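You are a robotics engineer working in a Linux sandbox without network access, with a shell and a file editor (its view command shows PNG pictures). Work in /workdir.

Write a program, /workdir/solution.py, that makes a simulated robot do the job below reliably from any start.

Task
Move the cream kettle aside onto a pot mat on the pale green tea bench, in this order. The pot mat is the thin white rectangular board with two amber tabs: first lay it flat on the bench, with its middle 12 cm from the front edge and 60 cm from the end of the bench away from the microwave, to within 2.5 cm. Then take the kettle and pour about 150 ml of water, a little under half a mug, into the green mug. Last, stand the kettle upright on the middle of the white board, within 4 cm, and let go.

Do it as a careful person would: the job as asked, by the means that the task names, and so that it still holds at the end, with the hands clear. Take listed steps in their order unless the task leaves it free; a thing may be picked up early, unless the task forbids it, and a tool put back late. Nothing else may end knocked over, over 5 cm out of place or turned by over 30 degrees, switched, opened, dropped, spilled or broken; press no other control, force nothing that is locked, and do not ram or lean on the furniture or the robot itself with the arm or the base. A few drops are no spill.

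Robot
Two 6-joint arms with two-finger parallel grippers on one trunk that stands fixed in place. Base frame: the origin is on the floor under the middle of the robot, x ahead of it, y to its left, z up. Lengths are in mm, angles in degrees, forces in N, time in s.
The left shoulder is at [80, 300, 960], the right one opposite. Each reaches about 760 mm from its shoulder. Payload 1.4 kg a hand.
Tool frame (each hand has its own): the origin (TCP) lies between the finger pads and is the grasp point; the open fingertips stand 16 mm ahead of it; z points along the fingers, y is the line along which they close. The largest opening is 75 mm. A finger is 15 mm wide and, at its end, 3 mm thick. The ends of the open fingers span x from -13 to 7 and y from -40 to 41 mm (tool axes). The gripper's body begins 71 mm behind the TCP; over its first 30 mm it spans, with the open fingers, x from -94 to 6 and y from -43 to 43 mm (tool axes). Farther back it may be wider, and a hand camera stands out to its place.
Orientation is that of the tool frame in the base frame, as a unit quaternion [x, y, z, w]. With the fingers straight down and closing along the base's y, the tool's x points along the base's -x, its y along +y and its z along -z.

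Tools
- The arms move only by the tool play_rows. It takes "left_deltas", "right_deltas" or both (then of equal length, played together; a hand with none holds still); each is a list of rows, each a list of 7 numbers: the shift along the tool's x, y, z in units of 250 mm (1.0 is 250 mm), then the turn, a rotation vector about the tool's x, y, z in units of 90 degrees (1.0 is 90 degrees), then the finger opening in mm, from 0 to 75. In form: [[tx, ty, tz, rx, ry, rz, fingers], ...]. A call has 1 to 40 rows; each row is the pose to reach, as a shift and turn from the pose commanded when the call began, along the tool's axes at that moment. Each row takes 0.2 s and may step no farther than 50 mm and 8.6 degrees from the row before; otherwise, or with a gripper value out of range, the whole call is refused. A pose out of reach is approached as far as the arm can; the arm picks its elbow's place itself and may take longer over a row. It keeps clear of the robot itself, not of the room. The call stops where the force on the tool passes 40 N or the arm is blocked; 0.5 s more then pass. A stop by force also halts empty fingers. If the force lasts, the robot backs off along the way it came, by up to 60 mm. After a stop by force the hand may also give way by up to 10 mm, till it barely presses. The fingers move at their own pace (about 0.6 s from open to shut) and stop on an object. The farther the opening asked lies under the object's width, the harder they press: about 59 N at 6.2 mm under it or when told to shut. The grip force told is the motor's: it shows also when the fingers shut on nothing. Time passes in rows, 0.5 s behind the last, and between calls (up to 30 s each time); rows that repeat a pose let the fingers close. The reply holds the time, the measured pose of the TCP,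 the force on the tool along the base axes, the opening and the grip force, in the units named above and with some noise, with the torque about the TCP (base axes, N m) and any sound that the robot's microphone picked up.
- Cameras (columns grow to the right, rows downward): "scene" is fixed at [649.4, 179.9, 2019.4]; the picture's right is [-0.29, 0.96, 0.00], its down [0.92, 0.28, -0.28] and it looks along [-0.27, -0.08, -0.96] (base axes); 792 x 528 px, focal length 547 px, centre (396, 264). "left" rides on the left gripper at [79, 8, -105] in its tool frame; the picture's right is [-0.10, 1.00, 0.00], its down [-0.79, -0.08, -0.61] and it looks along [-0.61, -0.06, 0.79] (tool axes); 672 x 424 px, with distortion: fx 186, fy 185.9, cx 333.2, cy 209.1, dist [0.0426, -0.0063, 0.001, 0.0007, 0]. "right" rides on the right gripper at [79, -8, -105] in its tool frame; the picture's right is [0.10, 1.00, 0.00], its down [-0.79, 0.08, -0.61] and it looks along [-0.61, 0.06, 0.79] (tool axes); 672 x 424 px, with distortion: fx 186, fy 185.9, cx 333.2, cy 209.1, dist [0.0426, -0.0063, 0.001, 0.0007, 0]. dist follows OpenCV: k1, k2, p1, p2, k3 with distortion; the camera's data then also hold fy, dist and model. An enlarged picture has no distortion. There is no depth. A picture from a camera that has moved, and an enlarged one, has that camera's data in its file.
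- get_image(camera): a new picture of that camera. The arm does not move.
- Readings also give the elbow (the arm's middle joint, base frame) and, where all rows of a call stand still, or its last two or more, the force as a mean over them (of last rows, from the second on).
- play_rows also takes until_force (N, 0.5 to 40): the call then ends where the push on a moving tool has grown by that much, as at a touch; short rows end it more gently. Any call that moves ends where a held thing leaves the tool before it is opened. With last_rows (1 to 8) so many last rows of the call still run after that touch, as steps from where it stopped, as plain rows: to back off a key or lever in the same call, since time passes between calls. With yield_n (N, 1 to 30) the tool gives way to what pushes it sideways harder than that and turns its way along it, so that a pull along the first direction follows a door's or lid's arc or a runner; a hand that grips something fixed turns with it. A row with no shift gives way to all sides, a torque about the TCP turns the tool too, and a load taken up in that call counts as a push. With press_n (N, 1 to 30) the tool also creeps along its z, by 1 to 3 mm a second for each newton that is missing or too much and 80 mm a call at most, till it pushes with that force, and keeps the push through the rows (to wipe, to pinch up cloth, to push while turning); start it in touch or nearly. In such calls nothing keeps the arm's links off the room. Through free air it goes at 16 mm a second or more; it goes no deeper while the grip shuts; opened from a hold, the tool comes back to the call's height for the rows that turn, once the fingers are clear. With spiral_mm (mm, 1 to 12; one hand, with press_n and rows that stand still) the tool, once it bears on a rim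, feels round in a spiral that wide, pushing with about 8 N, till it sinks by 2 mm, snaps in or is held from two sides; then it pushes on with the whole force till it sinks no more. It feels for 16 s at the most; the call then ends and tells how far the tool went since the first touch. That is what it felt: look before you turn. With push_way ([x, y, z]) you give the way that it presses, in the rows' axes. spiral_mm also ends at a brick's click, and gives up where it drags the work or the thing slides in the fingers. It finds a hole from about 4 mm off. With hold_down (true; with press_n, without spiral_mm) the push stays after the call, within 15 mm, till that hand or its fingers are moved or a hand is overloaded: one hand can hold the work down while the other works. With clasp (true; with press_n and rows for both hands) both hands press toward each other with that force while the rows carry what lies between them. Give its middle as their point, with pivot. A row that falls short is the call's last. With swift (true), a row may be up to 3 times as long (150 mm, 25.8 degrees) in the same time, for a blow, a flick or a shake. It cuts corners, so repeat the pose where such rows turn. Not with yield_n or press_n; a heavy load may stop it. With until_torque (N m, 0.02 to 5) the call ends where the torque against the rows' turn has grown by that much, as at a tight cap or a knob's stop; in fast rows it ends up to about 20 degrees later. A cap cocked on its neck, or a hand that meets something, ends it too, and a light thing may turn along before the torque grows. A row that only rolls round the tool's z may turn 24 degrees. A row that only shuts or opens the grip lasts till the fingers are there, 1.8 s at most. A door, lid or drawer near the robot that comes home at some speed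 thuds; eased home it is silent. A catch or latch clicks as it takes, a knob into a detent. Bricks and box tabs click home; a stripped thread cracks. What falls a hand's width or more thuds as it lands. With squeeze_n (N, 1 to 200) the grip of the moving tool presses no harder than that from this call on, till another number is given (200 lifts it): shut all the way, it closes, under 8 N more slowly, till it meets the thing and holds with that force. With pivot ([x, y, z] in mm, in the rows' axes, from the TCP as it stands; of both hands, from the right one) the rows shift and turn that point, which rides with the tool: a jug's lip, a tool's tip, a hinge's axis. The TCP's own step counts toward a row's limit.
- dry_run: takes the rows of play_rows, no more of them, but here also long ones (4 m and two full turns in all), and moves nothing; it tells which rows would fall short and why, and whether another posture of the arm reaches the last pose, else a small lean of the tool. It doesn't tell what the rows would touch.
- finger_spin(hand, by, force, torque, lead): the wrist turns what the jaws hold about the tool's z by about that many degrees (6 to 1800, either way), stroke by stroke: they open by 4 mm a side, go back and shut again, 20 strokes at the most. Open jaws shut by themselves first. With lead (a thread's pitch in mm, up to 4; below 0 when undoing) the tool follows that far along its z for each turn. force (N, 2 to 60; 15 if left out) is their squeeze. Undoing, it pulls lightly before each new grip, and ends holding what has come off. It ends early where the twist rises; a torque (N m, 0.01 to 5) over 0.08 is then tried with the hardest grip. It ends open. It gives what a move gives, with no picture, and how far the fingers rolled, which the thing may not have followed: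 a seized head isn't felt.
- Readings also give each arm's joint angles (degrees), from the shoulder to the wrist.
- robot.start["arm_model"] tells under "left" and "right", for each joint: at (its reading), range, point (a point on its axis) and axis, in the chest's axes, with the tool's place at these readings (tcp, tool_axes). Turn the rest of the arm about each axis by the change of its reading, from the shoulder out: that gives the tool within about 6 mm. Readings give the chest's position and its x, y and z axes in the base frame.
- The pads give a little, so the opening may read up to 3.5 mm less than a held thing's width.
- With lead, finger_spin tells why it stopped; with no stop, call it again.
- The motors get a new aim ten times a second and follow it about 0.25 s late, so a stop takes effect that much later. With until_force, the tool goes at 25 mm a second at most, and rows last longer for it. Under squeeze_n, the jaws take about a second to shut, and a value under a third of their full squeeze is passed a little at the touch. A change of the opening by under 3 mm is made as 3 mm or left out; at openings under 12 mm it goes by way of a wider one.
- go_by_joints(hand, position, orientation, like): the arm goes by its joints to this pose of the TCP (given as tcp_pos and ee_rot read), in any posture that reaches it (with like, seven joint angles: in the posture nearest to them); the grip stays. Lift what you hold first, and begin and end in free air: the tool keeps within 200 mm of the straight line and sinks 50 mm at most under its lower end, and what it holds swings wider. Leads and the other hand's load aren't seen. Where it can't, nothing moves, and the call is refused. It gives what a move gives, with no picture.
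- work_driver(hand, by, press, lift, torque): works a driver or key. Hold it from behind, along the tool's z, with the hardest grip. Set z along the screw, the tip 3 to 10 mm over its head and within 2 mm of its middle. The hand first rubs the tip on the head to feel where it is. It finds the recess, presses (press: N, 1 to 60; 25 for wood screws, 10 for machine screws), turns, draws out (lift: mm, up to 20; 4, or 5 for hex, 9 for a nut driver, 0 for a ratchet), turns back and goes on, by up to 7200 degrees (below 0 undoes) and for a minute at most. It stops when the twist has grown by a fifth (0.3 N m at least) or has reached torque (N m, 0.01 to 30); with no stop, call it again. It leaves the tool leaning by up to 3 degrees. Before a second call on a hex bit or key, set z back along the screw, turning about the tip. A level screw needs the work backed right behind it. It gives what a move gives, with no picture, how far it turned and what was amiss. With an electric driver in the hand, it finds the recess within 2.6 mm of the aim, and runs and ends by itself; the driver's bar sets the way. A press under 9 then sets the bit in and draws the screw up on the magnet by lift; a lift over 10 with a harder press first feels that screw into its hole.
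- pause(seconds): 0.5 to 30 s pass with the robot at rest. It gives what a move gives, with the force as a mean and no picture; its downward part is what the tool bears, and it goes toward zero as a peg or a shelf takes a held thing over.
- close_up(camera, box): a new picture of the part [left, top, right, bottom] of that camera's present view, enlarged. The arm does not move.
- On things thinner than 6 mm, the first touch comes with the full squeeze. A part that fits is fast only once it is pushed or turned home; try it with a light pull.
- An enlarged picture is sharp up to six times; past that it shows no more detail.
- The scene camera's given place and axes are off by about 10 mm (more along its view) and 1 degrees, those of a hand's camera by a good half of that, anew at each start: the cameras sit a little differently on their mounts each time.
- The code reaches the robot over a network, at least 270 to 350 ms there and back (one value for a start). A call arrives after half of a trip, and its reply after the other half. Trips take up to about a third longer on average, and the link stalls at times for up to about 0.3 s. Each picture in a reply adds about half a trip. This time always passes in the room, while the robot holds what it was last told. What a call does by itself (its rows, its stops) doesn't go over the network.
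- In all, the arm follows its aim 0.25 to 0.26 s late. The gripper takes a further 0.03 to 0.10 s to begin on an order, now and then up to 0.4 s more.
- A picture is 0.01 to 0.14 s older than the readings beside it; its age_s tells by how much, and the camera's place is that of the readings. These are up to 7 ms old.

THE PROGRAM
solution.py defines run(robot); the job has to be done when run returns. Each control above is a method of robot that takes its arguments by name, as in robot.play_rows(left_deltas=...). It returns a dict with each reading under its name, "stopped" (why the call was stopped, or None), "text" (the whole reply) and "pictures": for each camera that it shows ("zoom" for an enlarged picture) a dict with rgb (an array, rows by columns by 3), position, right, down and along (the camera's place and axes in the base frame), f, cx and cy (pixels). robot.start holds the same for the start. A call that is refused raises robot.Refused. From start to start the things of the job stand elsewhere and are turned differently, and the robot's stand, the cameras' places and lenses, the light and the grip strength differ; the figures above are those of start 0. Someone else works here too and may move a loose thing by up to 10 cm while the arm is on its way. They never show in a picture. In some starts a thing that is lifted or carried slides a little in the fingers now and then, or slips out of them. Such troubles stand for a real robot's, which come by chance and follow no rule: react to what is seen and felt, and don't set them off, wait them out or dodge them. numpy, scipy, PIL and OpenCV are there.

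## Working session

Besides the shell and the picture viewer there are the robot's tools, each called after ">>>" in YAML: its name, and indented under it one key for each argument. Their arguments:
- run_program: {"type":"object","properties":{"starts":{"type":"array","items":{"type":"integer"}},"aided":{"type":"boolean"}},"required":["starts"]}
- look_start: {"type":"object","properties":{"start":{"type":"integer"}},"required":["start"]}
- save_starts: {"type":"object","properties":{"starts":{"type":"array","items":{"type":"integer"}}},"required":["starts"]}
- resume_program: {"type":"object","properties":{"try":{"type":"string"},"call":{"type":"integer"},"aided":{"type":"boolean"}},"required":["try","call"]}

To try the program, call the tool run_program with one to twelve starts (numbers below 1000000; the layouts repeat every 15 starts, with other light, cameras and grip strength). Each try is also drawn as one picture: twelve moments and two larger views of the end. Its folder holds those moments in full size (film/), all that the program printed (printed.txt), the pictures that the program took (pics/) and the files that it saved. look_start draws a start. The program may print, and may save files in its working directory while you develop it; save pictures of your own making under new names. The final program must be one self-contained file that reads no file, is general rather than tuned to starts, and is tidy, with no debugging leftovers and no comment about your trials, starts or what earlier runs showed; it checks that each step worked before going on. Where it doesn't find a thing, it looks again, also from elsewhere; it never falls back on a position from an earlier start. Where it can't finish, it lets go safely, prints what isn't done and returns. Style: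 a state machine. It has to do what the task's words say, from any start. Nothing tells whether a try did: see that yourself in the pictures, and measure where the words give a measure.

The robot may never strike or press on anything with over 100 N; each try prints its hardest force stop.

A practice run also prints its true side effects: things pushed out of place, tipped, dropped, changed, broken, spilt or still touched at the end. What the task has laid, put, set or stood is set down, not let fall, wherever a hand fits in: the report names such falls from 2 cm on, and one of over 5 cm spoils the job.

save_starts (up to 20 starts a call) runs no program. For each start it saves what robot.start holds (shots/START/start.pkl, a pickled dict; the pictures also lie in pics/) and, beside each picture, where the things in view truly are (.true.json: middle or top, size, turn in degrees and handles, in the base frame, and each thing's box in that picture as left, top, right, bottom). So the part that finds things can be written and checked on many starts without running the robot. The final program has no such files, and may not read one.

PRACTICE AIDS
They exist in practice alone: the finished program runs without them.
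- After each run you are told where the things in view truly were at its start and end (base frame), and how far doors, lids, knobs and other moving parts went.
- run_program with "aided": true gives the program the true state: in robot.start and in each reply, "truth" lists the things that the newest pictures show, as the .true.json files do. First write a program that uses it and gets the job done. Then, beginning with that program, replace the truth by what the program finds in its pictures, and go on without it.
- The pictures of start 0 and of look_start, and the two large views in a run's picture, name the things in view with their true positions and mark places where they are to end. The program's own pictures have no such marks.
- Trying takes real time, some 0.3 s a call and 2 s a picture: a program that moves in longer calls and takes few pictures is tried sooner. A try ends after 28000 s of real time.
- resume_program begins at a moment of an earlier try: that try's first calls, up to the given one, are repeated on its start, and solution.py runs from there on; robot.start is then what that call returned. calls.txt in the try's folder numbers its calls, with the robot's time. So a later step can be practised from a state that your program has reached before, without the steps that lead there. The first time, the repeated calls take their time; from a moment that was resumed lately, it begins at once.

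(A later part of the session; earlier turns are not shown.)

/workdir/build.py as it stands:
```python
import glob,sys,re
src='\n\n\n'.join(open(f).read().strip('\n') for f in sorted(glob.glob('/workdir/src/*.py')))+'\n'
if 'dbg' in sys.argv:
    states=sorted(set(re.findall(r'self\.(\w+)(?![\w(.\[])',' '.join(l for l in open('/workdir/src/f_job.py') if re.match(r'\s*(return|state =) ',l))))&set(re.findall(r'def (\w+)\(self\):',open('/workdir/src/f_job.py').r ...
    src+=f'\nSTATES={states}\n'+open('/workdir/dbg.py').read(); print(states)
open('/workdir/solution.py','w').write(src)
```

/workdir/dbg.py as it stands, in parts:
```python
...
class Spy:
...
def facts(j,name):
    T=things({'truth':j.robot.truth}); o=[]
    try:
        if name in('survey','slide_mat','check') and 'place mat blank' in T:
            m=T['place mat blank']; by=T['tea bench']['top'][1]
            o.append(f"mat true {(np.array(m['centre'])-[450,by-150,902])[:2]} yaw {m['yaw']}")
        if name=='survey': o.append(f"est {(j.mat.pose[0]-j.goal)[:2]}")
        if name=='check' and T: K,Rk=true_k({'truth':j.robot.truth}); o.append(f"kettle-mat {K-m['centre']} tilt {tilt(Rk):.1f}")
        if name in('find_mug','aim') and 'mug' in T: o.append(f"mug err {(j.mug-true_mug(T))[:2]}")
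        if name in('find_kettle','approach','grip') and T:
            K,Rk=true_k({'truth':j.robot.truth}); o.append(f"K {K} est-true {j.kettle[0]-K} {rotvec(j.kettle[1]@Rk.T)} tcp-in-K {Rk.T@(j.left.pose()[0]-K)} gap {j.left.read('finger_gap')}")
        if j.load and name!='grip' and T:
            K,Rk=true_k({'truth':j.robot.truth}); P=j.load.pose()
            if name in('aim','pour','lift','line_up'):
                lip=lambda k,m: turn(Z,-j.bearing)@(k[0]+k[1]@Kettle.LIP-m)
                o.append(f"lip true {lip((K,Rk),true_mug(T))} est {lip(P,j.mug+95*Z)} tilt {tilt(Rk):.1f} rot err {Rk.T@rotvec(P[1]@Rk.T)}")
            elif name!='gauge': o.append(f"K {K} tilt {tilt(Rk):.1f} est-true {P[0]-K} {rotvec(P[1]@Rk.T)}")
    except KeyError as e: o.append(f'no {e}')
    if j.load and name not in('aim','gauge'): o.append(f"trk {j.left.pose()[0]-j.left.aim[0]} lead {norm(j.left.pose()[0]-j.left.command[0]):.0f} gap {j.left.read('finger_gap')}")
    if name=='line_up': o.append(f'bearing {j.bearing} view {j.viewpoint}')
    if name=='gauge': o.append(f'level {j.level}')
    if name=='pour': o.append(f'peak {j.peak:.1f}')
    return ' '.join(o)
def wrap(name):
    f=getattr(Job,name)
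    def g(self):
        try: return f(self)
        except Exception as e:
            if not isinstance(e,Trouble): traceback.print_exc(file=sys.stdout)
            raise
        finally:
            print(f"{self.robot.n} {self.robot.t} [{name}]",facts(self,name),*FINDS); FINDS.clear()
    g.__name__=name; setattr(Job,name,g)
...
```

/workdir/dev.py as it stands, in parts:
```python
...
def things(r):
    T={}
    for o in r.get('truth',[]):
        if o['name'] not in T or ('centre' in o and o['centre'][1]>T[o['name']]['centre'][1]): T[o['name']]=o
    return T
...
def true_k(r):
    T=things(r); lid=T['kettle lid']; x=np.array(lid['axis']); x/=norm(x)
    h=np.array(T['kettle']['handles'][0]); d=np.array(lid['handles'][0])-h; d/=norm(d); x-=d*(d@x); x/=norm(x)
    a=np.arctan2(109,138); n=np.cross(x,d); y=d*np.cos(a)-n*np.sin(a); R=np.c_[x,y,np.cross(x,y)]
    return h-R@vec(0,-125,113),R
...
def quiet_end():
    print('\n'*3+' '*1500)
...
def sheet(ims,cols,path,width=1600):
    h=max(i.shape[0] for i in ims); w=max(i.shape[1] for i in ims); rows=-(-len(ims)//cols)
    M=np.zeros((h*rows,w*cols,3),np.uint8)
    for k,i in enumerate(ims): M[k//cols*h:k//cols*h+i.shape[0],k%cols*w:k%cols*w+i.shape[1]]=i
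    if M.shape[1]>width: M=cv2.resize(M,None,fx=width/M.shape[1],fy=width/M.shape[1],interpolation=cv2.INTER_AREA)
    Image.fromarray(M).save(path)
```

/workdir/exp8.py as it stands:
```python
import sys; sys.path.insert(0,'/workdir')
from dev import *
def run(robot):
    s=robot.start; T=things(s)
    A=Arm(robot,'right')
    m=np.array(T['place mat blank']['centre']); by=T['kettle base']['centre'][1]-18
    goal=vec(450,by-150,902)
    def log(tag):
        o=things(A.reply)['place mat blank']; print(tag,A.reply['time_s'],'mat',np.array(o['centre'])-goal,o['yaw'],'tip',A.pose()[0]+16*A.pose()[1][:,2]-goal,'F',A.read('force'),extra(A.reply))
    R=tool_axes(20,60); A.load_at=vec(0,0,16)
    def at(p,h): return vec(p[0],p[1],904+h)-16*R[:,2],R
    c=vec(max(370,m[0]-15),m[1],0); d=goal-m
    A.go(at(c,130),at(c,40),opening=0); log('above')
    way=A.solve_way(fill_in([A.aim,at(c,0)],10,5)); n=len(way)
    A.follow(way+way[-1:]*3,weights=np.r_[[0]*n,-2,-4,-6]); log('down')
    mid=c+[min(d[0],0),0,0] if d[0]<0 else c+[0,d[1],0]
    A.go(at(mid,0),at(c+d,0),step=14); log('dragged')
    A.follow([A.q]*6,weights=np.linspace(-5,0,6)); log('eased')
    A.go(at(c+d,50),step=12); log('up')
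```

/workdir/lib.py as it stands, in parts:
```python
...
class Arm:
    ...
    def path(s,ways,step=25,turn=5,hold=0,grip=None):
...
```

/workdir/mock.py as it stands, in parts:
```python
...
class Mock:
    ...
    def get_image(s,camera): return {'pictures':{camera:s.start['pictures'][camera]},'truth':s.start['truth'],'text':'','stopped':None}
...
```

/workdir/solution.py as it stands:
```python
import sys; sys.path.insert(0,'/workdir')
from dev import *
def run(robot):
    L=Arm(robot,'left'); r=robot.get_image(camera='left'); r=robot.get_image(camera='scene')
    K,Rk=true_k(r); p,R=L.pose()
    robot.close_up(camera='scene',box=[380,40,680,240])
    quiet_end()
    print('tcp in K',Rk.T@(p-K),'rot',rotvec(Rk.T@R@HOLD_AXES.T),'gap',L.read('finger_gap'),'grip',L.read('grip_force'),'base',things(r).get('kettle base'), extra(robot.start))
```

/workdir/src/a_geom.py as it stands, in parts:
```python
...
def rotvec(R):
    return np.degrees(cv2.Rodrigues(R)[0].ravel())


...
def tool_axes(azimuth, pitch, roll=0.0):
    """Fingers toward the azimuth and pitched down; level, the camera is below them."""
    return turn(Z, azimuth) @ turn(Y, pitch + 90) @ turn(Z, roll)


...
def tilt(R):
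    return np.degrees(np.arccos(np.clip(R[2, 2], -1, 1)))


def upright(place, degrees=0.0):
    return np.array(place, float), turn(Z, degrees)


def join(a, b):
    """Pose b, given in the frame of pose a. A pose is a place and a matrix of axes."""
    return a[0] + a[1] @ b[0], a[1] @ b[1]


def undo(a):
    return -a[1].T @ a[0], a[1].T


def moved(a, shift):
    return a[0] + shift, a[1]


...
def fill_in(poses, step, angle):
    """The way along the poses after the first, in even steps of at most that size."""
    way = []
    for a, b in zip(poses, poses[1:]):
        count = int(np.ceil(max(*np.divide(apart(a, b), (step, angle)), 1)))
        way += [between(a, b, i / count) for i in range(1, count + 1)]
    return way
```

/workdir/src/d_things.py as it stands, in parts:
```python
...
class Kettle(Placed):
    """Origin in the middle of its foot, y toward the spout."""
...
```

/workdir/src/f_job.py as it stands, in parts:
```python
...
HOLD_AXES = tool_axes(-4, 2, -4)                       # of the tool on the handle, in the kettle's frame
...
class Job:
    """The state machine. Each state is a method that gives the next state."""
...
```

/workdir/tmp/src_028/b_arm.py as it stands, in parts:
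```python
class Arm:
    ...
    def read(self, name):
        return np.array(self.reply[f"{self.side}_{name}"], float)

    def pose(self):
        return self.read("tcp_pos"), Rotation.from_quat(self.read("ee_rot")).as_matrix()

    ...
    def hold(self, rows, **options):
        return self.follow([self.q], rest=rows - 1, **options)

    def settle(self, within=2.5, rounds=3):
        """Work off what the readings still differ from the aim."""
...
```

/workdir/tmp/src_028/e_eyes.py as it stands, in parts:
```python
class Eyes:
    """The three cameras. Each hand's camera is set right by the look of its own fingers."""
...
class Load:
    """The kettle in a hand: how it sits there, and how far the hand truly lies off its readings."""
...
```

View /workdir/tmp/a.png

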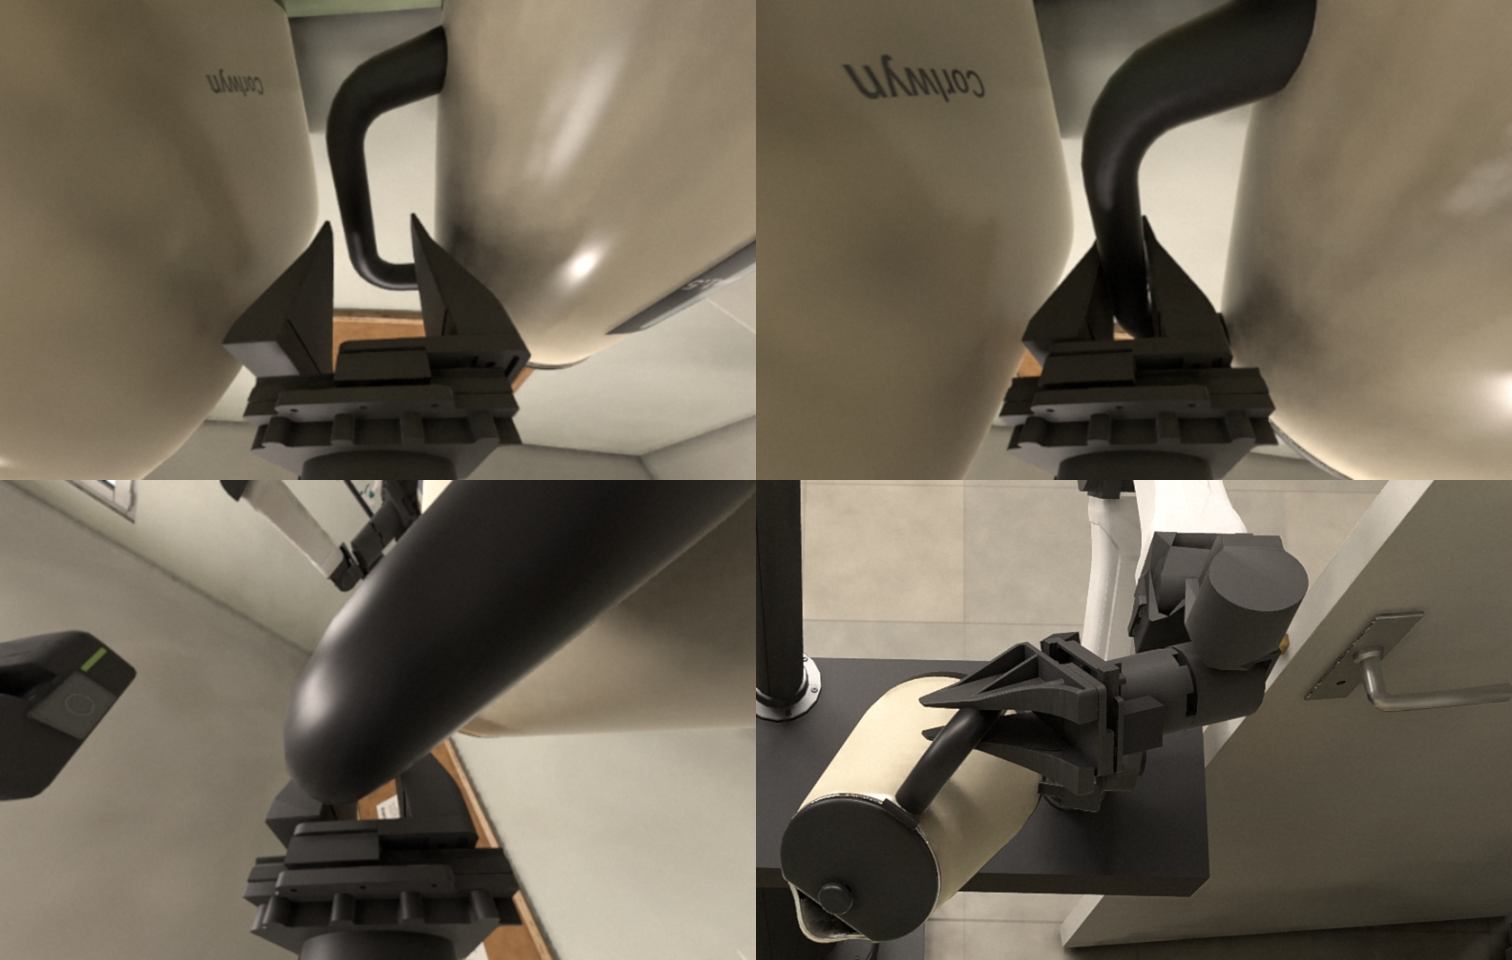

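```bash
cd /workdir && python3 - <<'E'
from tmp.ed import *
D='/workdir/dbg.py'
sub(D,'''    def g(self):
        try''','''    def g(self):
        save_state(self,name)
        try''')
sub(D,'''def wrap(name):''','''SNAPS={}
ARM_KEYS='command aim q drag trim opening weight load_at'.split()
def save_state(j,name):
    import copy as cp
    SNAPS[j.robot.n]=cp.deepcopy(dict(name=name,arms=[{k:getattr(a,k) for k in ARM_KEYS} for a in (j.left,j.right)],mounts=j.eyes.mounts,mat=j.mat and j.mat.pose,
        load=j.load and {k:v for k,v in vars(j.load).items() if k!='arm'},job={k:v for k,v in vars(j).items() if k not in('robot','left','right','eyes','mat','load')}))
    pickle.dump(SNAPS,open('states.pkl','wb'))
def restore(robot,run,call):
    s=pickle.load(open(f'/workdir/runs/{run}/states.pkl','rb'))[call]
    def init(self,robot,arms): self.robot,self.arms,self.mounts,self.frames=robot,arms,s['mounts'],{}
    Eyes.__init__=init; j=Job(Spy(robot)); vars(j).update(s['job'])
    for a,d in zip((j.left,j.right),s['arms']): vars(a).update(d)
    if s['mat']: j.mat=Mat(s['mat'],(60,60,0,0,0,10))
    if s['load']: j.load=Load.__new__(Load); vars(j.load).update(s['load'],arm=j.left)
    j.visits[s['name']]-=1
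    return j,s['name']
def seat(j):
    K,Rk=true_k({'truth':j.robot.truth}); p,R=j.left.pose(); return f"seat {Rk.T@(p-K)} {rotvec(Rk.T@R@HOLD_AXES.T)} grip {j.left.read('grip_force')}"
def wrap(name):''')
sub(D,'''    if j.load and name not in('aim','gauge'):''','''    if j.load and name in('grip','lift','hover','bring_back') and T: o.append(seat(j))
    if j.load and name not in('aim','gauge'):''')
E
python3 build.py dbg >/dev/null; cat >> solution.py <<'E'
def run(robot):
    j=Job(Spy(robot))
    def lift():
        save_state(j,'lift')
    j.lift=lift; j.run(); quiet_end(); print('n',j.robot.n)
E
```

```text
(no output)
```

>>> run_program:
  starts: [11]
  aided: true

```text
start 11: the program crashed; ended at 0 s after 0 calls; force stops 0; side effects: none; picture: runs/031_start11/film.png
truly, at the start (base frame, mm): place mat blank middle [419.0, -180.0, 902.0], turned -90.0 degrees; tea bench top [608.0, 100.0, 900.0], turned -90.0 degrees; kettle middle [688.0, 87.0, 1014.0], turned -90.0 degrees; mug middle [445.0, 179.0, 947.0], turned 7.0 degrees; microwave timer dial middle [438.0, 417.0, 997.0], turned to 0.0 degrees (shut 0.0, open 300.0); teaspoon middle [370.0, -460.0, 907.0], turned -90.0 degrees; microwave power dial middle [438.0, 417.0, 1094.0], turned to 180.0 degrees (shut 0.0, open 180.0); kitchen scale tare button middle [442.0, -495.0, 919.0], slid to -0.0 (shut 0.0, open 2.0); kitchen scale middle [528.0, -440.0, 909.0], turned -90.0 degrees; tea bench first drawer middle [511.0, 430.0, 797.0], slid to 0.0 (shut 0.0, open 320.0); microwave door middle [466.0, 646.0, 1041.0], turned to 0.0 degrees (shut 0.0, open 100.0); kettle switch middle [591.0, 63.0, 938.0], turned to 0.0 degrees (shut 0.0, open 14.0); tea bench second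 drawer middle [511.0, -230.0, 797.0], slid to 0.0 (shut 0.0, open 320.0); toaster browning dial middle [540.0, -170.0, 938.0], turned to 100.0 degrees (shut 0.0, open 250.0); kitchen door lever middle [-31.0, 563.0, 1021.0], turned to -0.0 degrees (shut 0.0, open 40.0); kettle lid middle [689.0, 115.0, 1115.0], turned to -0.0 degrees (shut 0.0, open 82.0)
truly, at the end (base frame, mm): place mat blank middle [419.0, -180.0, 902.0], turned -90.0 degrees; tea bench top [608.0, 100.0, 900.0], turned -90.0 degrees; kettle middle [688.0, 87.0, 1014.0], turned -90.0 degrees; mug middle [445.0, 179.0, 947.0], turned 7.0 degrees; microwave timer dial middle [438.0, 417.0, 997.0], turned to 0.0 degrees (shut 0.0, open 300.0); teaspoon middle [370.0, -460.0, 907.0], turned -90.0 degrees; microwave power dial middle [438.0, 417.0, 1094.0], turned to 180.0 degrees (shut 0.0, open 180.0); kitchen scale tare button middle [442.0, -495.0, 919.0], slid to -0.0 (shut 0.0, open 2.0); kitchen scale middle [528.0, -440.0, 909.0], turned -90.0 degrees; tea bench first drawer middle [511.0, 430.0, 797.0], slid to 0.0 (shut 0.0, open 320.0); microwave door middle [466.0, 646.0, 1041.0], turned to 0.0 degrees (shut 0.0, open 100.0); kettle switch middle [591.0, 63.0, 938.0], turned to 0.0 degrees (shut 0.0, open 14.0); tea bench second drawer middle [511.0, -230.0, 797.0], slid to 0.0 (shut 0.0, open 320.0); toaster browning dial middle [540.0, -170.0, 938.0], turned to 100.0 degrees (shut 0.0, open 250.0); kitchen door lever middle [-31.0, 563.0, 1021.0], turned to -0.0 degrees (shut 0.0, open 40.0); kettle lid middle [689.0, 115.0, 1115.0], turned to -0.0 degrees (shut 0.0, open 82.0)
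truly, parts that move: microwave timer dial turns from 0 (shut) to 300 (open) degrees: 0 at the start, 0 to 0 on the way, 0 at the end; microwave power dial turns from 0 (shut) to 180 (open) degrees: 180 at the start, 180 to 180 on the way, 180 at the end; kitchen scale tare button slides from 0 (shut) to 2 (open) mm: -0 at the start, -0 to -0 on the way, -0 at the end; tea bench first drawer slides from 0 (shut) to 320 (open) mm: 0 at the start, 0 to 0 on the way, 0 at the end; microwave door turns from 0 (shut) to 100 (open) degrees: 0 at the start, 0 to 0 on the way, 0 at the end; kettle switch turns from 0 (shut) to 14 (open) degrees: 0 at the start, 0 to 0 on the way, 0 at the end; tea bench second drawer slides from 0 (shut) to 320 (open) mm: 0 at the start, 0 to 0 on the way, 0 at the end; toaster browning dial turns from 0 (shut) to 250 (open) degrees: 100 at the start, 100 to 100 on the way, 100 at the end
Traceback (most recent call last):
  File "solution.py", line 1271, in run
    j.lift=lift; j.run(); quiet_end(); print('n',j.robot.n)
                 ~~~~~^^
  File "solution.py", line 788, in run
    state = state()
  File "solution.py", line 1254, in g
    save_state(self,name)
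    ~~~~~~~~~~^^^^^^^^^^^
  File "solution.py", line 1239, in save_state
    pickle.dump(SNAPS,open('states.pkl','wb'))
    ~~~~~~~~~~~^^^^^^^^^^^^^^^^^^^^^^^^^^^^^^^
AttributeError: Can't get local object 'run.<locals>.lift'
```

```bash
cd /workdir && python3 build.py dbg >/dev/null; cat > tmp/tail1.py <<'E'
class Done(Exception): pass
def cut(k):
    f=Job.carry
    def carry(self,poses,weights=None):
        try: f(self,poses[:k],weights[:k])
        except Trouble as e: print(e)
        quiet_end(); T=things({'truth':self.robot.truth}); K,Rk=true_k({'truth':self.robot.truth})
        print('n',self.robot.n,'k',k,seat(self),'K',K,rotvec(Rk),'aim',poses[k-1][0],rotvec(poses[k-1][1]),'base',T.get('kettle base',{}).get('centre'),'F',self.left.read('force'),'gap',self.left.read('finger_gap')); raise Done
    Job.carry=carry
E
cat tmp/tail1.py >> solution.py; cat >> solution.py <<'E'
def run(robot):
    cut(15); j=Job(Spy(robot))
    with suppress(Done): j.run()
E
```

```text
(no output)
```

>>> run_program:
  starts: [11]
  aided: true

```text
start 11: the program ran to its end; ended at 71 s after 26 calls; force stops 0; side effects: kettle is still touched; kettle doesn't lie flat; picture: runs/032_start11/film.png
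truly, at the start (base frame, mm): place mat blank middle [419.0, -180.0, 902.0], turned -90.0 degrees; tea bench top [608.0, 100.0, 900.0], turned -90.0 degrees; kettle middle [688.0, 87.0, 1014.0], turned -90.0 degrees; mug middle [445.0, 179.0, 947.0], turned 7.0 degrees; microwave timer dial middle [438.0, 417.0, 997.0], turned to 0.0 degrees (shut 0.0, open 300.0); teaspoon middle [370.0, -460.0, 907.0], turned -90.0 degrees; microwave power dial middle [438.0, 417.0, 1094.0], turned to 180.0 degrees (shut 0.0, open 180.0); kitchen scale tare button middle [442.0, -495.0, 919.0], slid to -0.0 (shut 0.0, open 2.0); kitchen scale middle [528.0, -440.0, 909.0], turned -90.0 degrees; tea bench first drawer middle [511.0, 430.0, 797.0], slid to 0.0 (shut 0.0, open 320.0); microwave door middle [466.0, 646.0, 1041.0], turned to 0.0 degrees (shut 0.0, open 100.0); kettle switch middle [591.0, 63.0, 938.0], turned to 0.0 degrees (shut 0.0, open 14.0); tea bench second drawer middle [511.0, -230.0, 797.0], slid to 0.0 (shut 0.0, open 320.0); toaster browning dial middle [540.0, -170.0, 938.0], turned to 100.0 degrees (shut 0.0, open 250.0); kitchen door lever middle [-31.0, 563.0, 1021.0], turned to -0.0 degrees (shut 0.0, open 40.0); kettle lid middle [689.0, 115.0, 1115.0], turned to -0.0 degrees (shut 0.0, open 82.0)
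truly, at the end (base frame, mm): place mat blank middle [452.0, -54.0, 902.0], turned -91.0 degrees; tea bench top [608.0, 100.0, 900.0], turned -90.0 degrees; kettle middle [706.0, 38.0, 1056.0], turned -164.0 degrees; mug middle [445.0, 179.0, 947.0], turned 7.0 degrees; kettle lid middle [784.0, 20.0, 1123.0], turned to -0.0 degrees (shut 0.0, open 82.0); kettle switch middle [638.0, 142.0, 1038.0], turned to -0.0 degrees (shut 0.0, open 14.0); toaster lever middle [649.0, -140.0, 1026.0], slid to -0.0 (shut 0.0, open 76.0); toaster middle [680.0, -140.0, 995.0], turned -90.0 degrees; teaspoon middle [370.0, -460.0, 907.0], turned -90.0 degrees; kitchen scale tare button middle [442.0, -495.0, 919.0], slid to -0.0 (shut 0.0, open 2.0); kettle base middle [687.0, 119.0, 912.0], turned -91.0 degrees; kitchen scale middle [528.0, -440.0, 909.0], turned -90.0 degrees; mug middle [768.0, -300.0, 947.0], turned 30.0 degrees; tea bench second drawer middle [511.0, -230.0, 797.0], slid to 0.0 (shut 0.0, open 320.0)
truly, parts that move: microwave timer dial turns from 0 (shut) to 300 (open) degrees: 0 at the start, 0 to 0 on the way, 0 at the end; microwave power dial turns from 0 (shut) to 180 (open) degrees: 180 at the start, 180 to 180 on the way, 180 at the end; kitchen scale tare button slides from 0 (shut) to 2 (open) mm: -0 at the start, -0 to -0 on the way, -0 at the end; tea bench first drawer slides from 0 (shut) to 320 (open) mm: 0 at the start, 0 to 0 on the way, 0 at the end; microwave door turns from 0 (shut) to 100 (open) degrees: 0 at the start, 0 to 0 on the way, 0 at the end; kettle switch turns from 0 (shut) to 14 (open) degrees: 0 at the start, 0 to 0 on the way, -0 at the end; tea bench second drawer slides from 0 (shut) to 320 (open) mm: 0 at the start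, 0 to 0 on the way, 0 at the end; toaster browning dial turns from 0 (shut) to 250 (open) degrees: 100 at the start, 100 to 100 on the way, 100 at the end
                                                                                                                                                                                                                                                                                                                                                                                                                                                                                                                                                                                                                                                                                                                                                                                                                                                                                                                                                                                                                                                                                                                                                                                                                                                                                
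n 26 k 15 seat [   6.2 -101.3  137.4] [ 21.  -30.1  63.6] grip 51.6 K [678.7  68.8 961.5] [-10.8  37.9 -77.4] aim [ 682.4  121.4 1010.1] [ -0.  -0. -16.] base [687.0, 119.0, 912.0] F [-6.2  3.2 -2.6] gap 21.8
Traceback (most recent call last):
  File "solution.py", line 1255, in g
    try: return f(self)
                ~^^^^^^
  File "solution.py", line 964, in lift
    self.carry(way, np.minimum(self.weight(), self.left.weight + 2 * np.arange(1, len(way) + 1)))
    ~~~~~~~~~~^^^^^^^^^^^^^^^^^^^^^^^^^^^^^^^^^^^^^^^^^^^^^^^^^^^^^^^^^^^^^^^^^^^^^^^^^^^^^^^^^^^
  File "solution.py", line 1274, in carry
    print('n',self.robot.n,'k',k,seat(self),'K',K,rotvec(Rk),'aim',poses[k-1][0],rotvec(poses[k-1][1]),'base',T.get('kettle base',{}).get('centre'),'F',self.left.read('force'),'gap',self.left.read('finger_gap')); raise Done
                                                                                                                                                                                                                     ^^^^^^^^^^
<run_path>.Done
26 70.7 [lift] lip true [296.8 330.7  84.4] est [100.3 269.3 221.6] tilt 36.3 rot err [ 19.5 -30.1  63.8] seat [   6.2 -101.3  137.4] [ 21.  -30.1  63.6] grip 51.6 trk [0. 0. 0.] lead 0 gap 21.8
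```

```bash
cd /workdir && grep -h "\[lift\]" runs/029_*/printed.txt runs/028_*/printed.txt | sed 's/.*rot err/rot err/' ; grep -h "\[grip\]" runs/032*/printed.txt | cut -c1-250; python3 build.py dbg >/dev/null; cat >> solution.py <<'E'
def run(robot):
    j,_=restore(robot,'032_start11',25); L=j.left; o=[]
    def rep(tag):
        T=things({'truth':j.robot.truth}); K,Rk=true_k({'truth':j.robot.truth})
        o.append(f"{tag} {seat(j)} K {K} {rotvec(Rk)} gap {L.read('finger_gap')} {(L.reply['stopped'] or '')[:40]}")
    start=j.load.pose()
    for h in (10,25,45,65):
        way=[start]*3+fill_in([start,moved(start,h*Z)],5.1,5); way+=way[-1:]*max(0,8-len(way))
        try: j.carry(way,np.minimum(13.5,2*np.arange(1,len(way)+1)))
        except Trouble as e: pass
        rep(h)
        try: j.carry([start]*6,np.zeros(6))
        except Trouble as e: pass
        rep('  down')
    quiet_end(); print('\n'.join(o))
E
```

```text
rot err [ 12.2 -40.3  40.7] trk [-9.8  1.   6.7] lead 33 gap 21.3
rot err [-4.7 -5.9  3.8] trk [-6.4 -1.3  6.1] lead 40 gap 20.2
rot err [-2.  -1.1  0.6] trk [-5.8 -2.9  3.8] lead 42 gap 20.2
rot err [ -1.  -11.1   3.7] trk [-8.4 -2.8  5.6] lead 32 gap 20.7
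rot err [ 2.4  2.6 -1.3] trk [-4.3 -2.2  2.1] lead 33 gap 20.2
rot err [ 2.   1.7 -2.5] trk [-1.8 -0.6  2.1] lead 36 gap 20.7
rot err [-0.3 -2.2  2.9] trk [-4.7 -2.9  7.1] lead 42 gap 20.3
rot err [-1.8 -4.9  1. ] trk [-7.6  0.9  5.1] lead 36 gap 20.5
rot err [ 2.5  0.2 -0.7] trk [-4.4 -2.9  5.8] lead 41 gap 20.6
rot err [-0.2 -1.   1.9] trk [-0.2 -1.6  2.6] lead 59 gap 20.5
rot err [ 1.5 -5.9  5.7] trk [-1.3 -3.   2.4] lead 35 gap 20.4
rot err [ 1.8 -3.8  3.7] trk [-1.2 -0.6  1.2] lead 44 gap 20.7
25 65.5 [grip] K [688. 119. 916.] est-true [3.7 4.9 1.9] [1.2 0.3 0. ] tcp-in-K [  24.4 -121.9  117. ] gap 20.5 seat [  24.4 -121.9  117. ] [ 1.1 -0.8 -0.4] grip 52.1 trk [-0.5 -3.   3.1] lead 10 gap 20.5 Kettle@l25:0.62/49
```

>>> resume_program:
  try: "032_start11"
  call: 25
  aided: true

```text
start 11: the program ran to its end; ended at 89 s after 8 calls; force stops 0; side effects: kettle is still touched; kettle doesn't lie flat; picture: runs/033_start11/film.png
truly, at the start (base frame, mm): place mat blank middle [419.0, -180.0, 902.0], turned -90.0 degrees; tea bench top [608.0, 100.0, 900.0], turned -90.0 degrees; kettle middle [688.0, 87.0, 1014.0], turned -90.0 degrees; mug middle [445.0, 179.0, 947.0], turned 7.0 degrees; microwave timer dial middle [438.0, 417.0, 997.0], turned to 0.0 degrees (shut 0.0, open 300.0); teaspoon middle [370.0, -460.0, 907.0], turned -90.0 degrees; microwave power dial middle [438.0, 417.0, 1094.0], turned to 180.0 degrees (shut 0.0, open 180.0); kitchen scale tare button middle [442.0, -495.0, 919.0], slid to -0.0 (shut 0.0, open 2.0); kitchen scale middle [528.0, -440.0, 909.0], turned -90.0 degrees; tea bench first drawer middle [511.0, 430.0, 797.0], slid to 0.0 (shut 0.0, open 320.0); microwave door middle [466.0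, 646.0, 1041.0], turned to 0.0 degrees (shut 0.0, open 100.0); kettle switch middle [591.0, 63.0, 938.0], turned to 0.0 degrees (shut 0.0, open 14.0); tea bench second drawer middle [511.0, -230.0, 797.0], slid to 0.0 (shut 0.0, open 320.0); toaster browning dial middle [540.0, -170.0, 938.0], turned to 100.0 degrees (shut 0.0, open 250.0); kitchen door lever middle [-31.0, 563.0, 1021.0], turned to -0.0 degrees (shut 0.0, open 40.0); kettle lid middle [689.0, 115.0, 1115.0], turned to -0.0 degrees (shut 0.0, open 82.0)
truly, at the end (base frame, mm): place mat blank middle [452.0, -54.0, 902.0], turned -91.0 degrees; kettle middle [717.0, 78.0, 1038.0], turned -119.0 degrees; mug middle [445.0, 179.0, 947.0], turned 7.0 degrees; kettle lid middle [767.0, 99.0, 1127.0], turned to -0.0 degrees (shut 0.0, open 82.0); toaster lever middle [649.0, -140.0, 1026.0], slid to -0.0 (shut 0.0, open 76.0); toaster middle [680.0, -140.0, 995.0], turned -90.0 degrees; kettle switch middle [601.0, 107.0, 1002.0], turned to -0.0 degrees (shut 0.0, open 14.0); teaspoon middle [370.0, -460.0, 907.0], turned -90.0 degrees; kettle base middle [690.0, 118.0, 911.0], turned -90.0 degrees; kitchen scale tare button middle [442.0, -495.0, 919.0], slid to -0.0 (shut 0.0, open 2.0); kitchen scale middle [528.0, -440.0, 909.0], turned -90.0 degrees; mug middle [768.0, -300.0, 947.0], turned 30.0 degrees; tea bench second drawer middle [511.0, -230.0, 797.0], slid to 0.0 (shut 0.0, open 320.0)
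truly, parts that move: microwave timer dial turns from 0 (shut) to 300 (open) degrees: 0 at the start, 0 to 0 on the way, 0 at the end; microwave power dial turns from 0 (shut) to 180 (open) degrees: 180 at the start, 180 to 180 on the way, 180 at the end; kitchen scale tare button slides from 0 (shut) to 2 (open) mm: -0 at the start, -0 to -0 on the way, -0 at the end; tea bench first drawer slides from 0 (shut) to 320 (open) mm: 0 at the start, 0 to 0 on the way, 0 at the end; microwave door turns from 0 (shut) to 100 (open) degrees: 0 at the start, 0 to 0 on the way, 0 at the end; kettle switch turns from 0 (shut) to 14 (open) degrees: 0 at the start, 0 to 0 on the way, -0 at the end; tea bench second drawer slides from 0 (shut) to 320 (open) mm: 0 at the start, 0 to 0 on the way, 0 at the end; toaster browning dial turns from 0 (shut) to 250 (open) degrees: 100 at the start, 100 to 100 on the way, 100 at the end
                                                                                                                                                                                                                                                                                                                                                                                                                                                                                                                                                                                                                                                                                                                                                                                                                                                                                                                                                                                                                                                                                                                                                                                                                                                                                                                                                                                                                                                                                                            
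10 seat [  23.8 -123.6  117.8] [ 1.2 -0.9 -0.6] grip 52.7 K [685.6 122.  917. ] [0.  0.9 0.3] gap 20.5 stopped in row 8 (left hand): the arm wa
  down seat [  24.3 -125.4  117. ] [ 1.  -1.4 -0.6] grip 51.9 K [687.  122.4 916.4] [0.2 0.3 0.2] gap 20.5 
25 seat [  24.1 -123.5  118. ] [ 1.2 -0.3 -2. ] grip 52.2 K [676.4 114.6 921.4] [1.9 3.3 0.1] gap 20.3 stopped in row 8 (left hand): the arm wa
  down seat [  25.4 -122.   118.1] [ 1.4 -1.3 -1.8] grip 52.1 K [685.5 115.  916. ] [-0.  -0.   1.2] gap 20.3 
45 seat [  20.6 -107.7  131.6] [  6.2 -18.4  32.5] grip 52.8 K [697.6 113.9 941.3] [  0.1  21.4 -32. ] gap 20.8 stopped in row 12 (left hand): the arm w
  down seat [  25.9 -108.1  131.9] [  5.7 -26.1  29.1] grip 51.8 K [696.8 111.4 941.5] [ -2.8  20.9 -28.8] gap 20.8 
65 seat [  21.3 -106.9  132.2] [  6.4 -19.   32.9] grip 51.8 K [697.6 110.8 942.8] [ -2.1  22.8 -32.8] gap 20.8 stopped in row 16 (left hand): the arm w
  down seat [  27.  -105.9  132.8] [  6.5 -26.6  30.6] grip 52.5 K [697.  107.  941.6] [ -4.1  20.7 -29.8] gap 20.5
```

```bash
cd /workdir && python3 build.py dbg >/dev/null; cat > tmp/tail2.py <<'E'
def trial(robot,run,call,grips):
    j,_=restore(robot,run,call); L=j.left; o=[]
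    def TK(): return true_k({'truth':j.robot.truth})
    def rep(tag):
        K,Rk=TK(); o.append(f"{tag} {seat(j)} K {K} {rotvec(Rk)} gap {L.read('finger_gap')} {(L.reply['stopped'] or '')[:17]}")
    def carry(*a):
        try: j.carry(*a)
        except Trouble as e: pass
    j.robot.get_image(camera='scene')
    for g in grips:
        if g:
            depth,up,az,roll=g; L.go(L.aim,opening=52,rest=6); K,Rk=TK()
            H=tool_axes(az,2,roll); L.go(join((K,Rk),(Kettle.GRIP+depth*H[:,2]+vec(0,4,up),H)),step=10); L.settle(); L.hold(5,opening=0); j.load=Load(L,TK())
        rep(g); start=j.load.pose(); top=moved(start,70*Z)
        way=[start]*3+fill_in([start,top,start],7.1,5)+[start]*6; w=np.minimum(13.5,2*np.arange(1,len(way)+1.)); w[-7:]=np.linspace(12,0,7)
        carry(way,w); rep('   >')
        K,Rk=TK()
        if tilt(Rk)>4:
            j.load.seat=join(undo(L.pose()),(K,Rk)); j.load.offset=np.zeros(3); j.load.skew=np.eye(3)
            home=upright((688,118,916),yaw(Rk)*.6); way=fill_in([j.load.pose(),moved(home,15*Z),home],6,3)+[home]*5
            try: carry(way,np.r_[np.full(len(way)-5,8),6,4,2,0,0])
            except Exception as e: o.append(str(e))
    quiet_end(); print('\n'.join(o))
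E
cat tmp/tail2.py >> solution.py; cat >> solution.py <<'E'
def run(robot): trial(robot,'032_start11',25,[None,(24,0,-4,-4),(24,0,-4,-4),(14,10,-4,-4)])
E
```

```text
(no output)
```

>>> resume_program:
  try: "032_start11"
  call: 25
  aided: true

```text
start 11: the program crashed; ended at 97 s after 8 calls; force stops 0; side effects: kettle is still touched; kettle doesn't lie flat; picture: runs/034_start11/film.png
truly, at the start (base frame, mm): place mat blank middle [419.0, -180.0, 902.0], turned -90.0 degrees; tea bench top [608.0, 100.0, 900.0], turned -90.0 degrees; kettle middle [688.0, 87.0, 1014.0], turned -90.0 degrees; mug middle [445.0, 179.0, 947.0], turned 7.0 degrees; microwave timer dial middle [438.0, 417.0, 997.0], turned to 0.0 degrees (shut 0.0, open 300.0); teaspoon middle [370.0, -460.0, 907.0], turned -90.0 degrees; microwave power dial middle [438.0, 417.0, 1094.0], turned to 180.0 degrees (shut 0.0, open 180.0); kitchen scale tare button middle [442.0, -495.0, 919.0], slid to -0.0 (shut 0.0, open 2.0); kitchen scale middle [528.0, -440.0, 909.0], turned -90.0 degrees; tea bench first drawer middle [511.0, 430.0, 797.0], slid to 0.0 (shut 0.0, open 320.0); microwave door middle [466.0, 646.0, 1041.0], turned to 0.0 degrees (shut 0.0, open 100.0); kettle switch middle [591.0, 63.0, 938.0], turned to 0.0 degrees (shut 0.0, open 14.0); tea bench second drawer middle [511.0, -230.0, 797.0], slid to 0.0 (shut 0.0, open 320.0); toaster browning dial middle [540.0, -170.0, 938.0], turned to 100.0 degrees (shut 0.0, open 250.0); kitchen door lever middle [-31.0, 563.0, 1021.0], turned to -0.0 degrees (shut 0.0, open 40.0); kettle lid middle [689.0, 115.0, 1115.0], turned to -0.0 degrees (shut 0.0, open 82.0)
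truly, at the end (base frame, mm): place mat blank middle [452.0, -54.0, 902.0], turned -91.0 degrees; tea bench top [608.0, 100.0, 900.0], turned -90.0 degrees; kettle middle [702.0, 61.0, 1049.0], turned -175.0 degrees; mug middle [445.0, 179.0, 947.0], turned 7.0 degrees; kettle lid middle [768.0, 29.0, 1124.0], turned to -0.0 degrees (shut 0.0, open 82.0); toaster lever middle [649.0, -140.0, 1026.0], slid to -0.0 (shut 0.0, open 76.0); kettle switch middle [657.0, 175.0, 1025.0], turned to -0.0 degrees (shut 0.0, open 14.0); teaspoon middle [370.0, -460.0, 907.0], turned -90.0 degrees; toaster middle [680.0, -140.0, 995.0], turned -90.0 degrees; kettle base middle [690.0, 112.0, 911.0], turned -91.0 degrees; kitchen scale tare button middle [442.0, -495.0, 919.0], slid to -0.0 (shut 0.0, open 2.0); kitchen scale middle [528.0, -440.0, 909.0], turned -90.0 degrees; mug middle [768.0, -300.0, 947.0], turned 30.0 degrees; tea bench second drawer middle [511.0, -230.0, 797.0], slid to 0.0 (shut 0.0, open 320.0)
truly, parts that move: microwave timer dial turns from 0 (shut) to 300 (open) degrees: 0 at the start, 0 to 0 on the way, 0 at the end; microwave power dial turns from 0 (shut) to 180 (open) degrees: 180 at the start, 180 to 180 on the way, 180 at the end; kitchen scale tare button slides from 0 (shut) to 2 (open) mm: -0 at the start, -0 to -0 on the way, -0 at the end; tea bench first drawer slides from 0 (shut) to 320 (open) mm: 0 at the start, 0 to 0 on the way, 0 at the end; microwave door turns from 0 (shut) to 100 (open) degrees: 0 at the start, 0 to 0 on the way, 0 at the end; kettle switch turns from 0 (shut) to 14 (open) degrees: 0 at the start, 0 to 0 on the way, -0 at the end; tea bench second drawer slides from 0 (shut) to 320 (open) mm: 0 at the start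, 0 to 0 on the way, 0 at the end; toaster browning dial turns from 0 (shut) to 250 (open) degrees: 100 at the start, 100 to 100 on the way, 100 at the end
   >> 7 94.2 ['stopped in row 29 (left hand): the arm was blocked; the commanded pose is now the measured one']
Traceback (most recent call last):
  File "solution.py", line 1290, in run
    def run(robot): trial(robot,'032_start11',25,[None,(24,0,-4,-4),(24,0,-4,-4),(14,10,-4,-4)])
                    ~~~~~^^^^^^^^^^^^^^^^^^^^^^^^^^^^^^^^^^^^^^^^^^^^^^^^^^^^^^^^^^^^^^^^^^^^^^^
  File "solution.py", line 1279, in trial
    H=tool_axes(az,2,roll); L.go(join((K,Rk),(Kettle.GRIP+depth*H[:,2]+vec(0,4,up),H)),step=10); L.settle(); L.hold(5,opening=0); j.load=Load(L,TK())
                            ~~~~^^^^^^^^^^^^^^^^^^^^^^^^^^^^^^^^^^^^^^^^^^^^^^^^^^^^^^^^^^^^^^^
  File "solution.py", line 184, in go
    return self.follow(self.solve_way(fill_in([self.aim, *poses], step, angle)), **options)
                       ~~~~~~~~~~~~~~^^^^^^^^^^^^^^^^^^^^^^^^^^^^^^^^^^^^^^^^^^
  File "solution.py", line 178, in solve_way
    raise Trouble(f"the {self.side} arm does not reach {np.round(pose[0])}")
<run_path>.Trouble: the left arm does not reach [ 639.   21. 1103.]
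```

```bash
cd /workdir && cat runs/034_start11/calls.txt | tail -9; ls runs/034_start11/pics runs/034_start11/film | tr '\n' ' '; rm -f tmp/a.png; python3 - <<'E'
import sys; sys.path.insert(0,'/workdir')
from dev import *
f=sorted(glob.glob('runs/034_start11/film/*.png'))[-2:]+sorted(glob.glob('runs/033_start11/film/*.png'))[-1:]+sorted(glob.glob('runs/032_start11/film/*.png'))[-1:]
ims=[np.array(Image.open(x).convert('RGB')) for x in f]; print(ims[0].shape)
h,w=ims[0].shape[:2]
sheet([cv2.resize(i[int(h*.4):,int(w*.3):int(w*.75)],None,fx=2.1*792/w,fy=2.1*792/w,interpolation=cv2.INTER_CUBIC) for i in ims],2,'tmp/a.png')
E
```

```text
25 65.9 s get_image
26 66.4 s get_image
27 73.2 s play_rows
28 78.7 s play_rows
29 82.0 s play_rows
30 84.6 s play_rows
31 86.8 s play_rows
32 94.2 s play_rows
33 96.5 s play_rows
runs/034_start11/film: 00_66s.png 01_66s.png 02_66s.png 03_73s.png 04_73s.png 05_79s.png 06_79s.png 07_85s.png 08_85s.png 09_94s.png 10_94s.png 11_97s.png  runs/034_start11/pics: 034_left.json 034_left.png 035_scene.json 035_scene.png (400, 640, 3)
```

View /workdir/tmp/a.png

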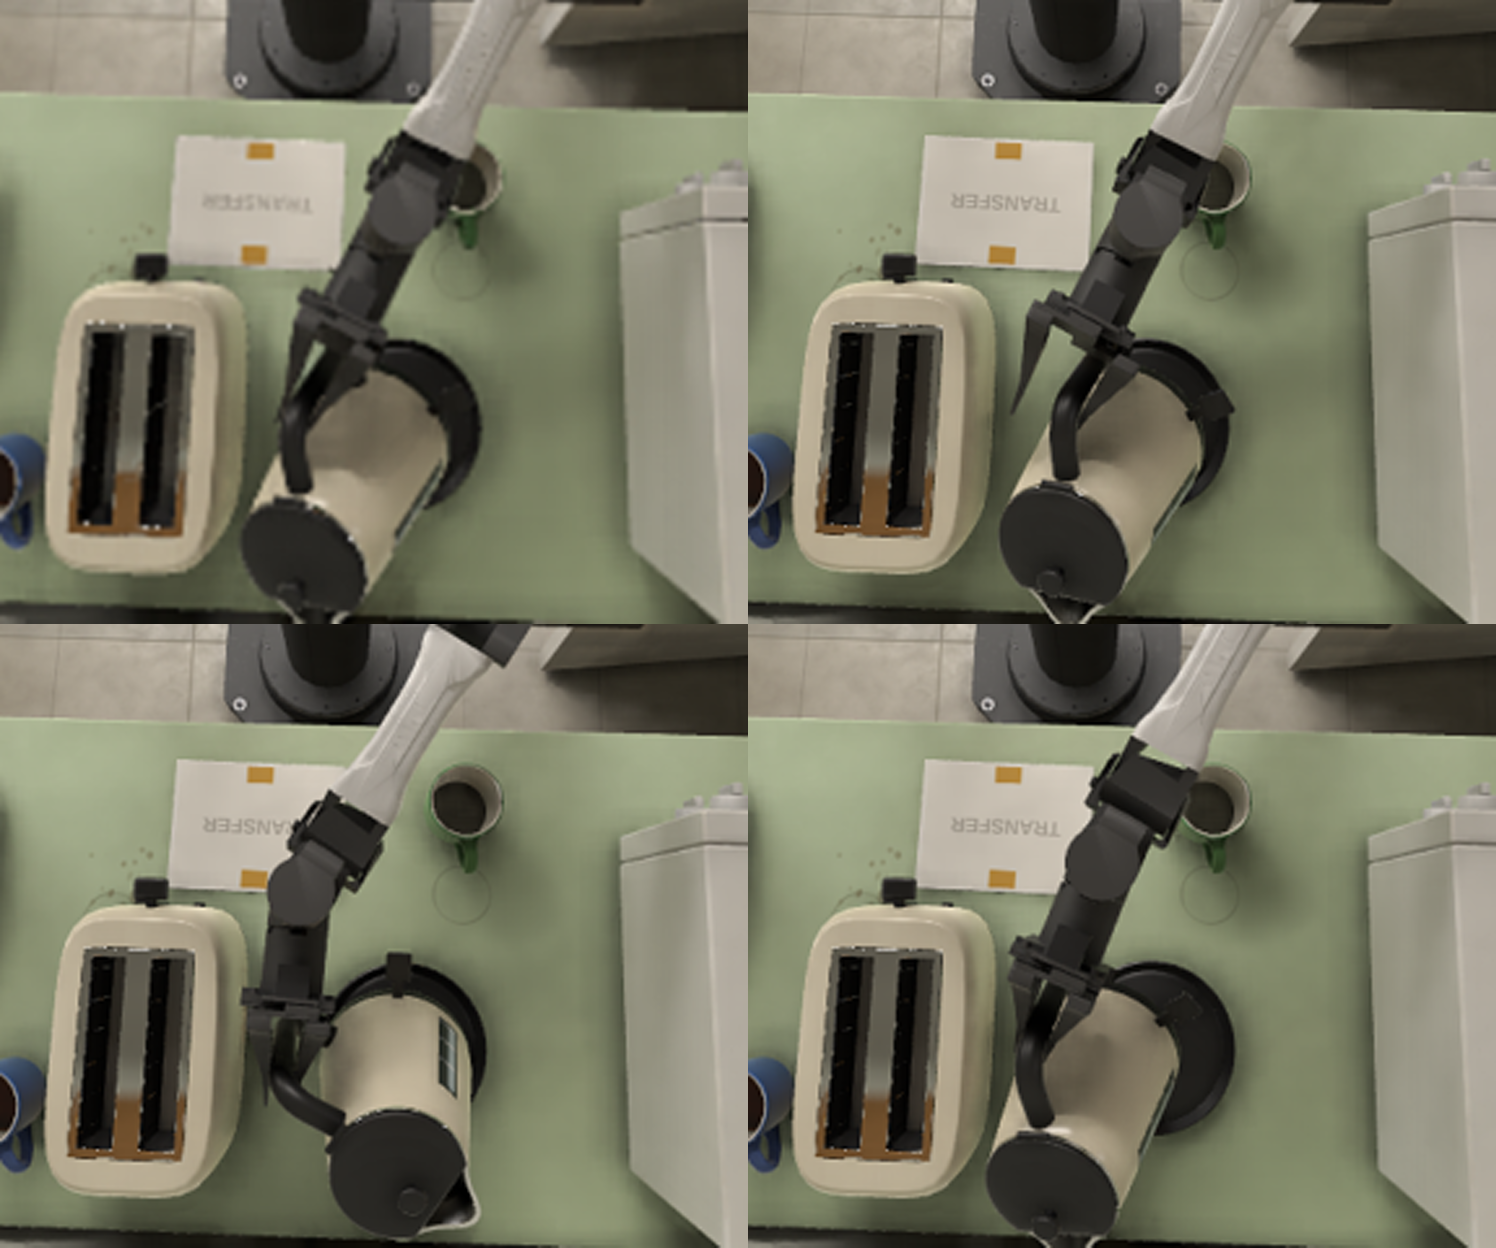

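```bash
cd /workdir && for d in runs/027_* runs/028_* runs/029_*; do echo $(basename $d) $(grep -h "\[grip\]" $d/printed.txt | head -1 | sed 's/.*est-true \(.*\) tcp-in-K \(.*\) gap \([0-9.]*\) trk.*/\1 | \2 \3/') "->" $(grep -h "\[lift\]" $d/printed.txt | head -1| sed 's/.*tilt \(.*\) trk.*gap/\1/'); done; ls runs | cut -c1-3 | uniq -c | tr '\n' ' '; head -c 1500 runs/026_start30/printed.txt; grep -n "depth\|HOLD\|grip" exp5.py exp6.py exp7.py exp8.py exp9.py | cut -c1-200 | head -20
```

```text
027_start2 ->
027_start6 [-3. -3.8 4.5] [-2. 0. 1.7] | [ 17.4 -124.3 125.5] 20.8 -> 53.5 rot err [ 2.2 -0.2 1. ] 20.6
028_start0 [ 1.7 -2.8 4.1] [-3.3 -1.1 -2.2] | [ 14. -121.3 127.9] 20.7 -> 54.2 rot err [ 2. 1.7 -2.5] 20.7
028_start1 [4.5 9.4 4.7] [3.1 0.9 0. ] | [ 23.4 -121.4 112.3] 20.5 -> 49.5 rot err [-0.3 -2.2 2.9] 20.3
028_start11 ->
028_start13 [ 4.7 4.4 -1.2] [ 0.9 1.6 -0.9] | [ 26.8 -123. 112.2] 20.5 -> 49.2 rot err [-1.8 -4.9 1. ] 20.5
028_start2 [-3.4 6. 14.4] [ 2.8 -1.5 0.1] | [ 14.1 -123.9 126.2] 20.7 -> 51.8 rot err [ 2.5 0.2 -0.7] 20.6
028_start3 [ 6.5 6.1 -1.5] [3.2 3.2 2.3] | [ 32.7 -124.7 97.9] 20.5 -> 0.0 rot err [-0.2 -1. 1.9] 20.5
028_start4 [-2. -5.3 1.5] [-2.6 -0.5 -0.1] | [ 16.4 -124.7 124.2] 20.4 -> 53.5 rot err [ 1.5 -5.9 5.7] 20.4
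028_start8 [ 3. 0.1 -0.4] [-2.5 1. -1.9] | [ 20.4 -119.6 122.7] 20.9 -> 54.5 rot err [ 1.8 -3.8 3.7] 20.7
029_start11 [3.3 5.4 2.1] [1.3 0.4 0. ] | [ 24.8 -121.7 116.2] 20.3 -> 55.0 rot err [ 12.2 -40.3 40.7] 21.3
029_start3 [ 6.7 6.4 -1.1] [3.5 2.8 1.5] | [ 33. -124.6 101.3] 20.3 -> 46.1 rot err [-4.7 -5.9 3.8] 20.2
029_start4 ->
029_start5 [ 6.8 6.2 -5.4] [ 0.9 3.4 -0.8] | [ 30.9 -121.4 105.7] 20.2 -> 49.8 rot err [-2. -1.1 0.6] 20.2
029_start7 [-1.3 1.9 3.8] [2.3 0.9 3. ] | [ 24.4 -126.3 114.1] 20.4 -> 48.5 rot err [ -1. -11.1 3.7] 20.7
029_start9 [9.2 6.7 7.6] [ 0.1 -1.2 -2.3] | [ 21.3 -118.9 122.3] 20.2 -> 53.5 rot err [ 2.4 2.6 -1.3] 20.2
      1 002       1 003       1 004       1 005       1 006       1 007       1 008       1 009       1 010       2 011       3 012       2 013       2 014       2 015       4 016       2 017       1 018       3 019       1 020       2 021       1 022       3 023       3 024       2 025      12 026       2 027       8 028       6 029       1 030       1 031       1 032       1 033       1 034 exp5.py:72:    def regrip():
exp5.py:77:    regrip(); L.go(tool(kpose(mug,psi,62,up=10))); info('ready'); regrip()
exp6.py:33:    for pitch,depth,up in GRIPS:
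exp6.py:37:        h=K+Rk@vec(0,-125+4+.07*up,113+up)+R[:,2]*depth
exp6.py:39:            L.go((h-(70+depth)*R[:,2],R)); L.go((h,R),step=14)
exp6.py:48:        out=f'{pitch,depth,up} ok {ok} lead {norm(L.pose()[0]-L.command[0]):.0f} z {K[2]:.0f} d {g1-g} r {rotvec(Rg@Rg1.T)} gap {L.read("finger_gap")} F {L.read("grip_force")}:'
exp6.py:52:            out+=f' {f}({L.read("grip_force"):.0f}):{norm(g2-g1):.0f}/{norm(r):.0f}'
exp7.py:51:        L.hold(2,squeeze_n=n); log(f'F{L.read("grip_force"):.0f}')
```

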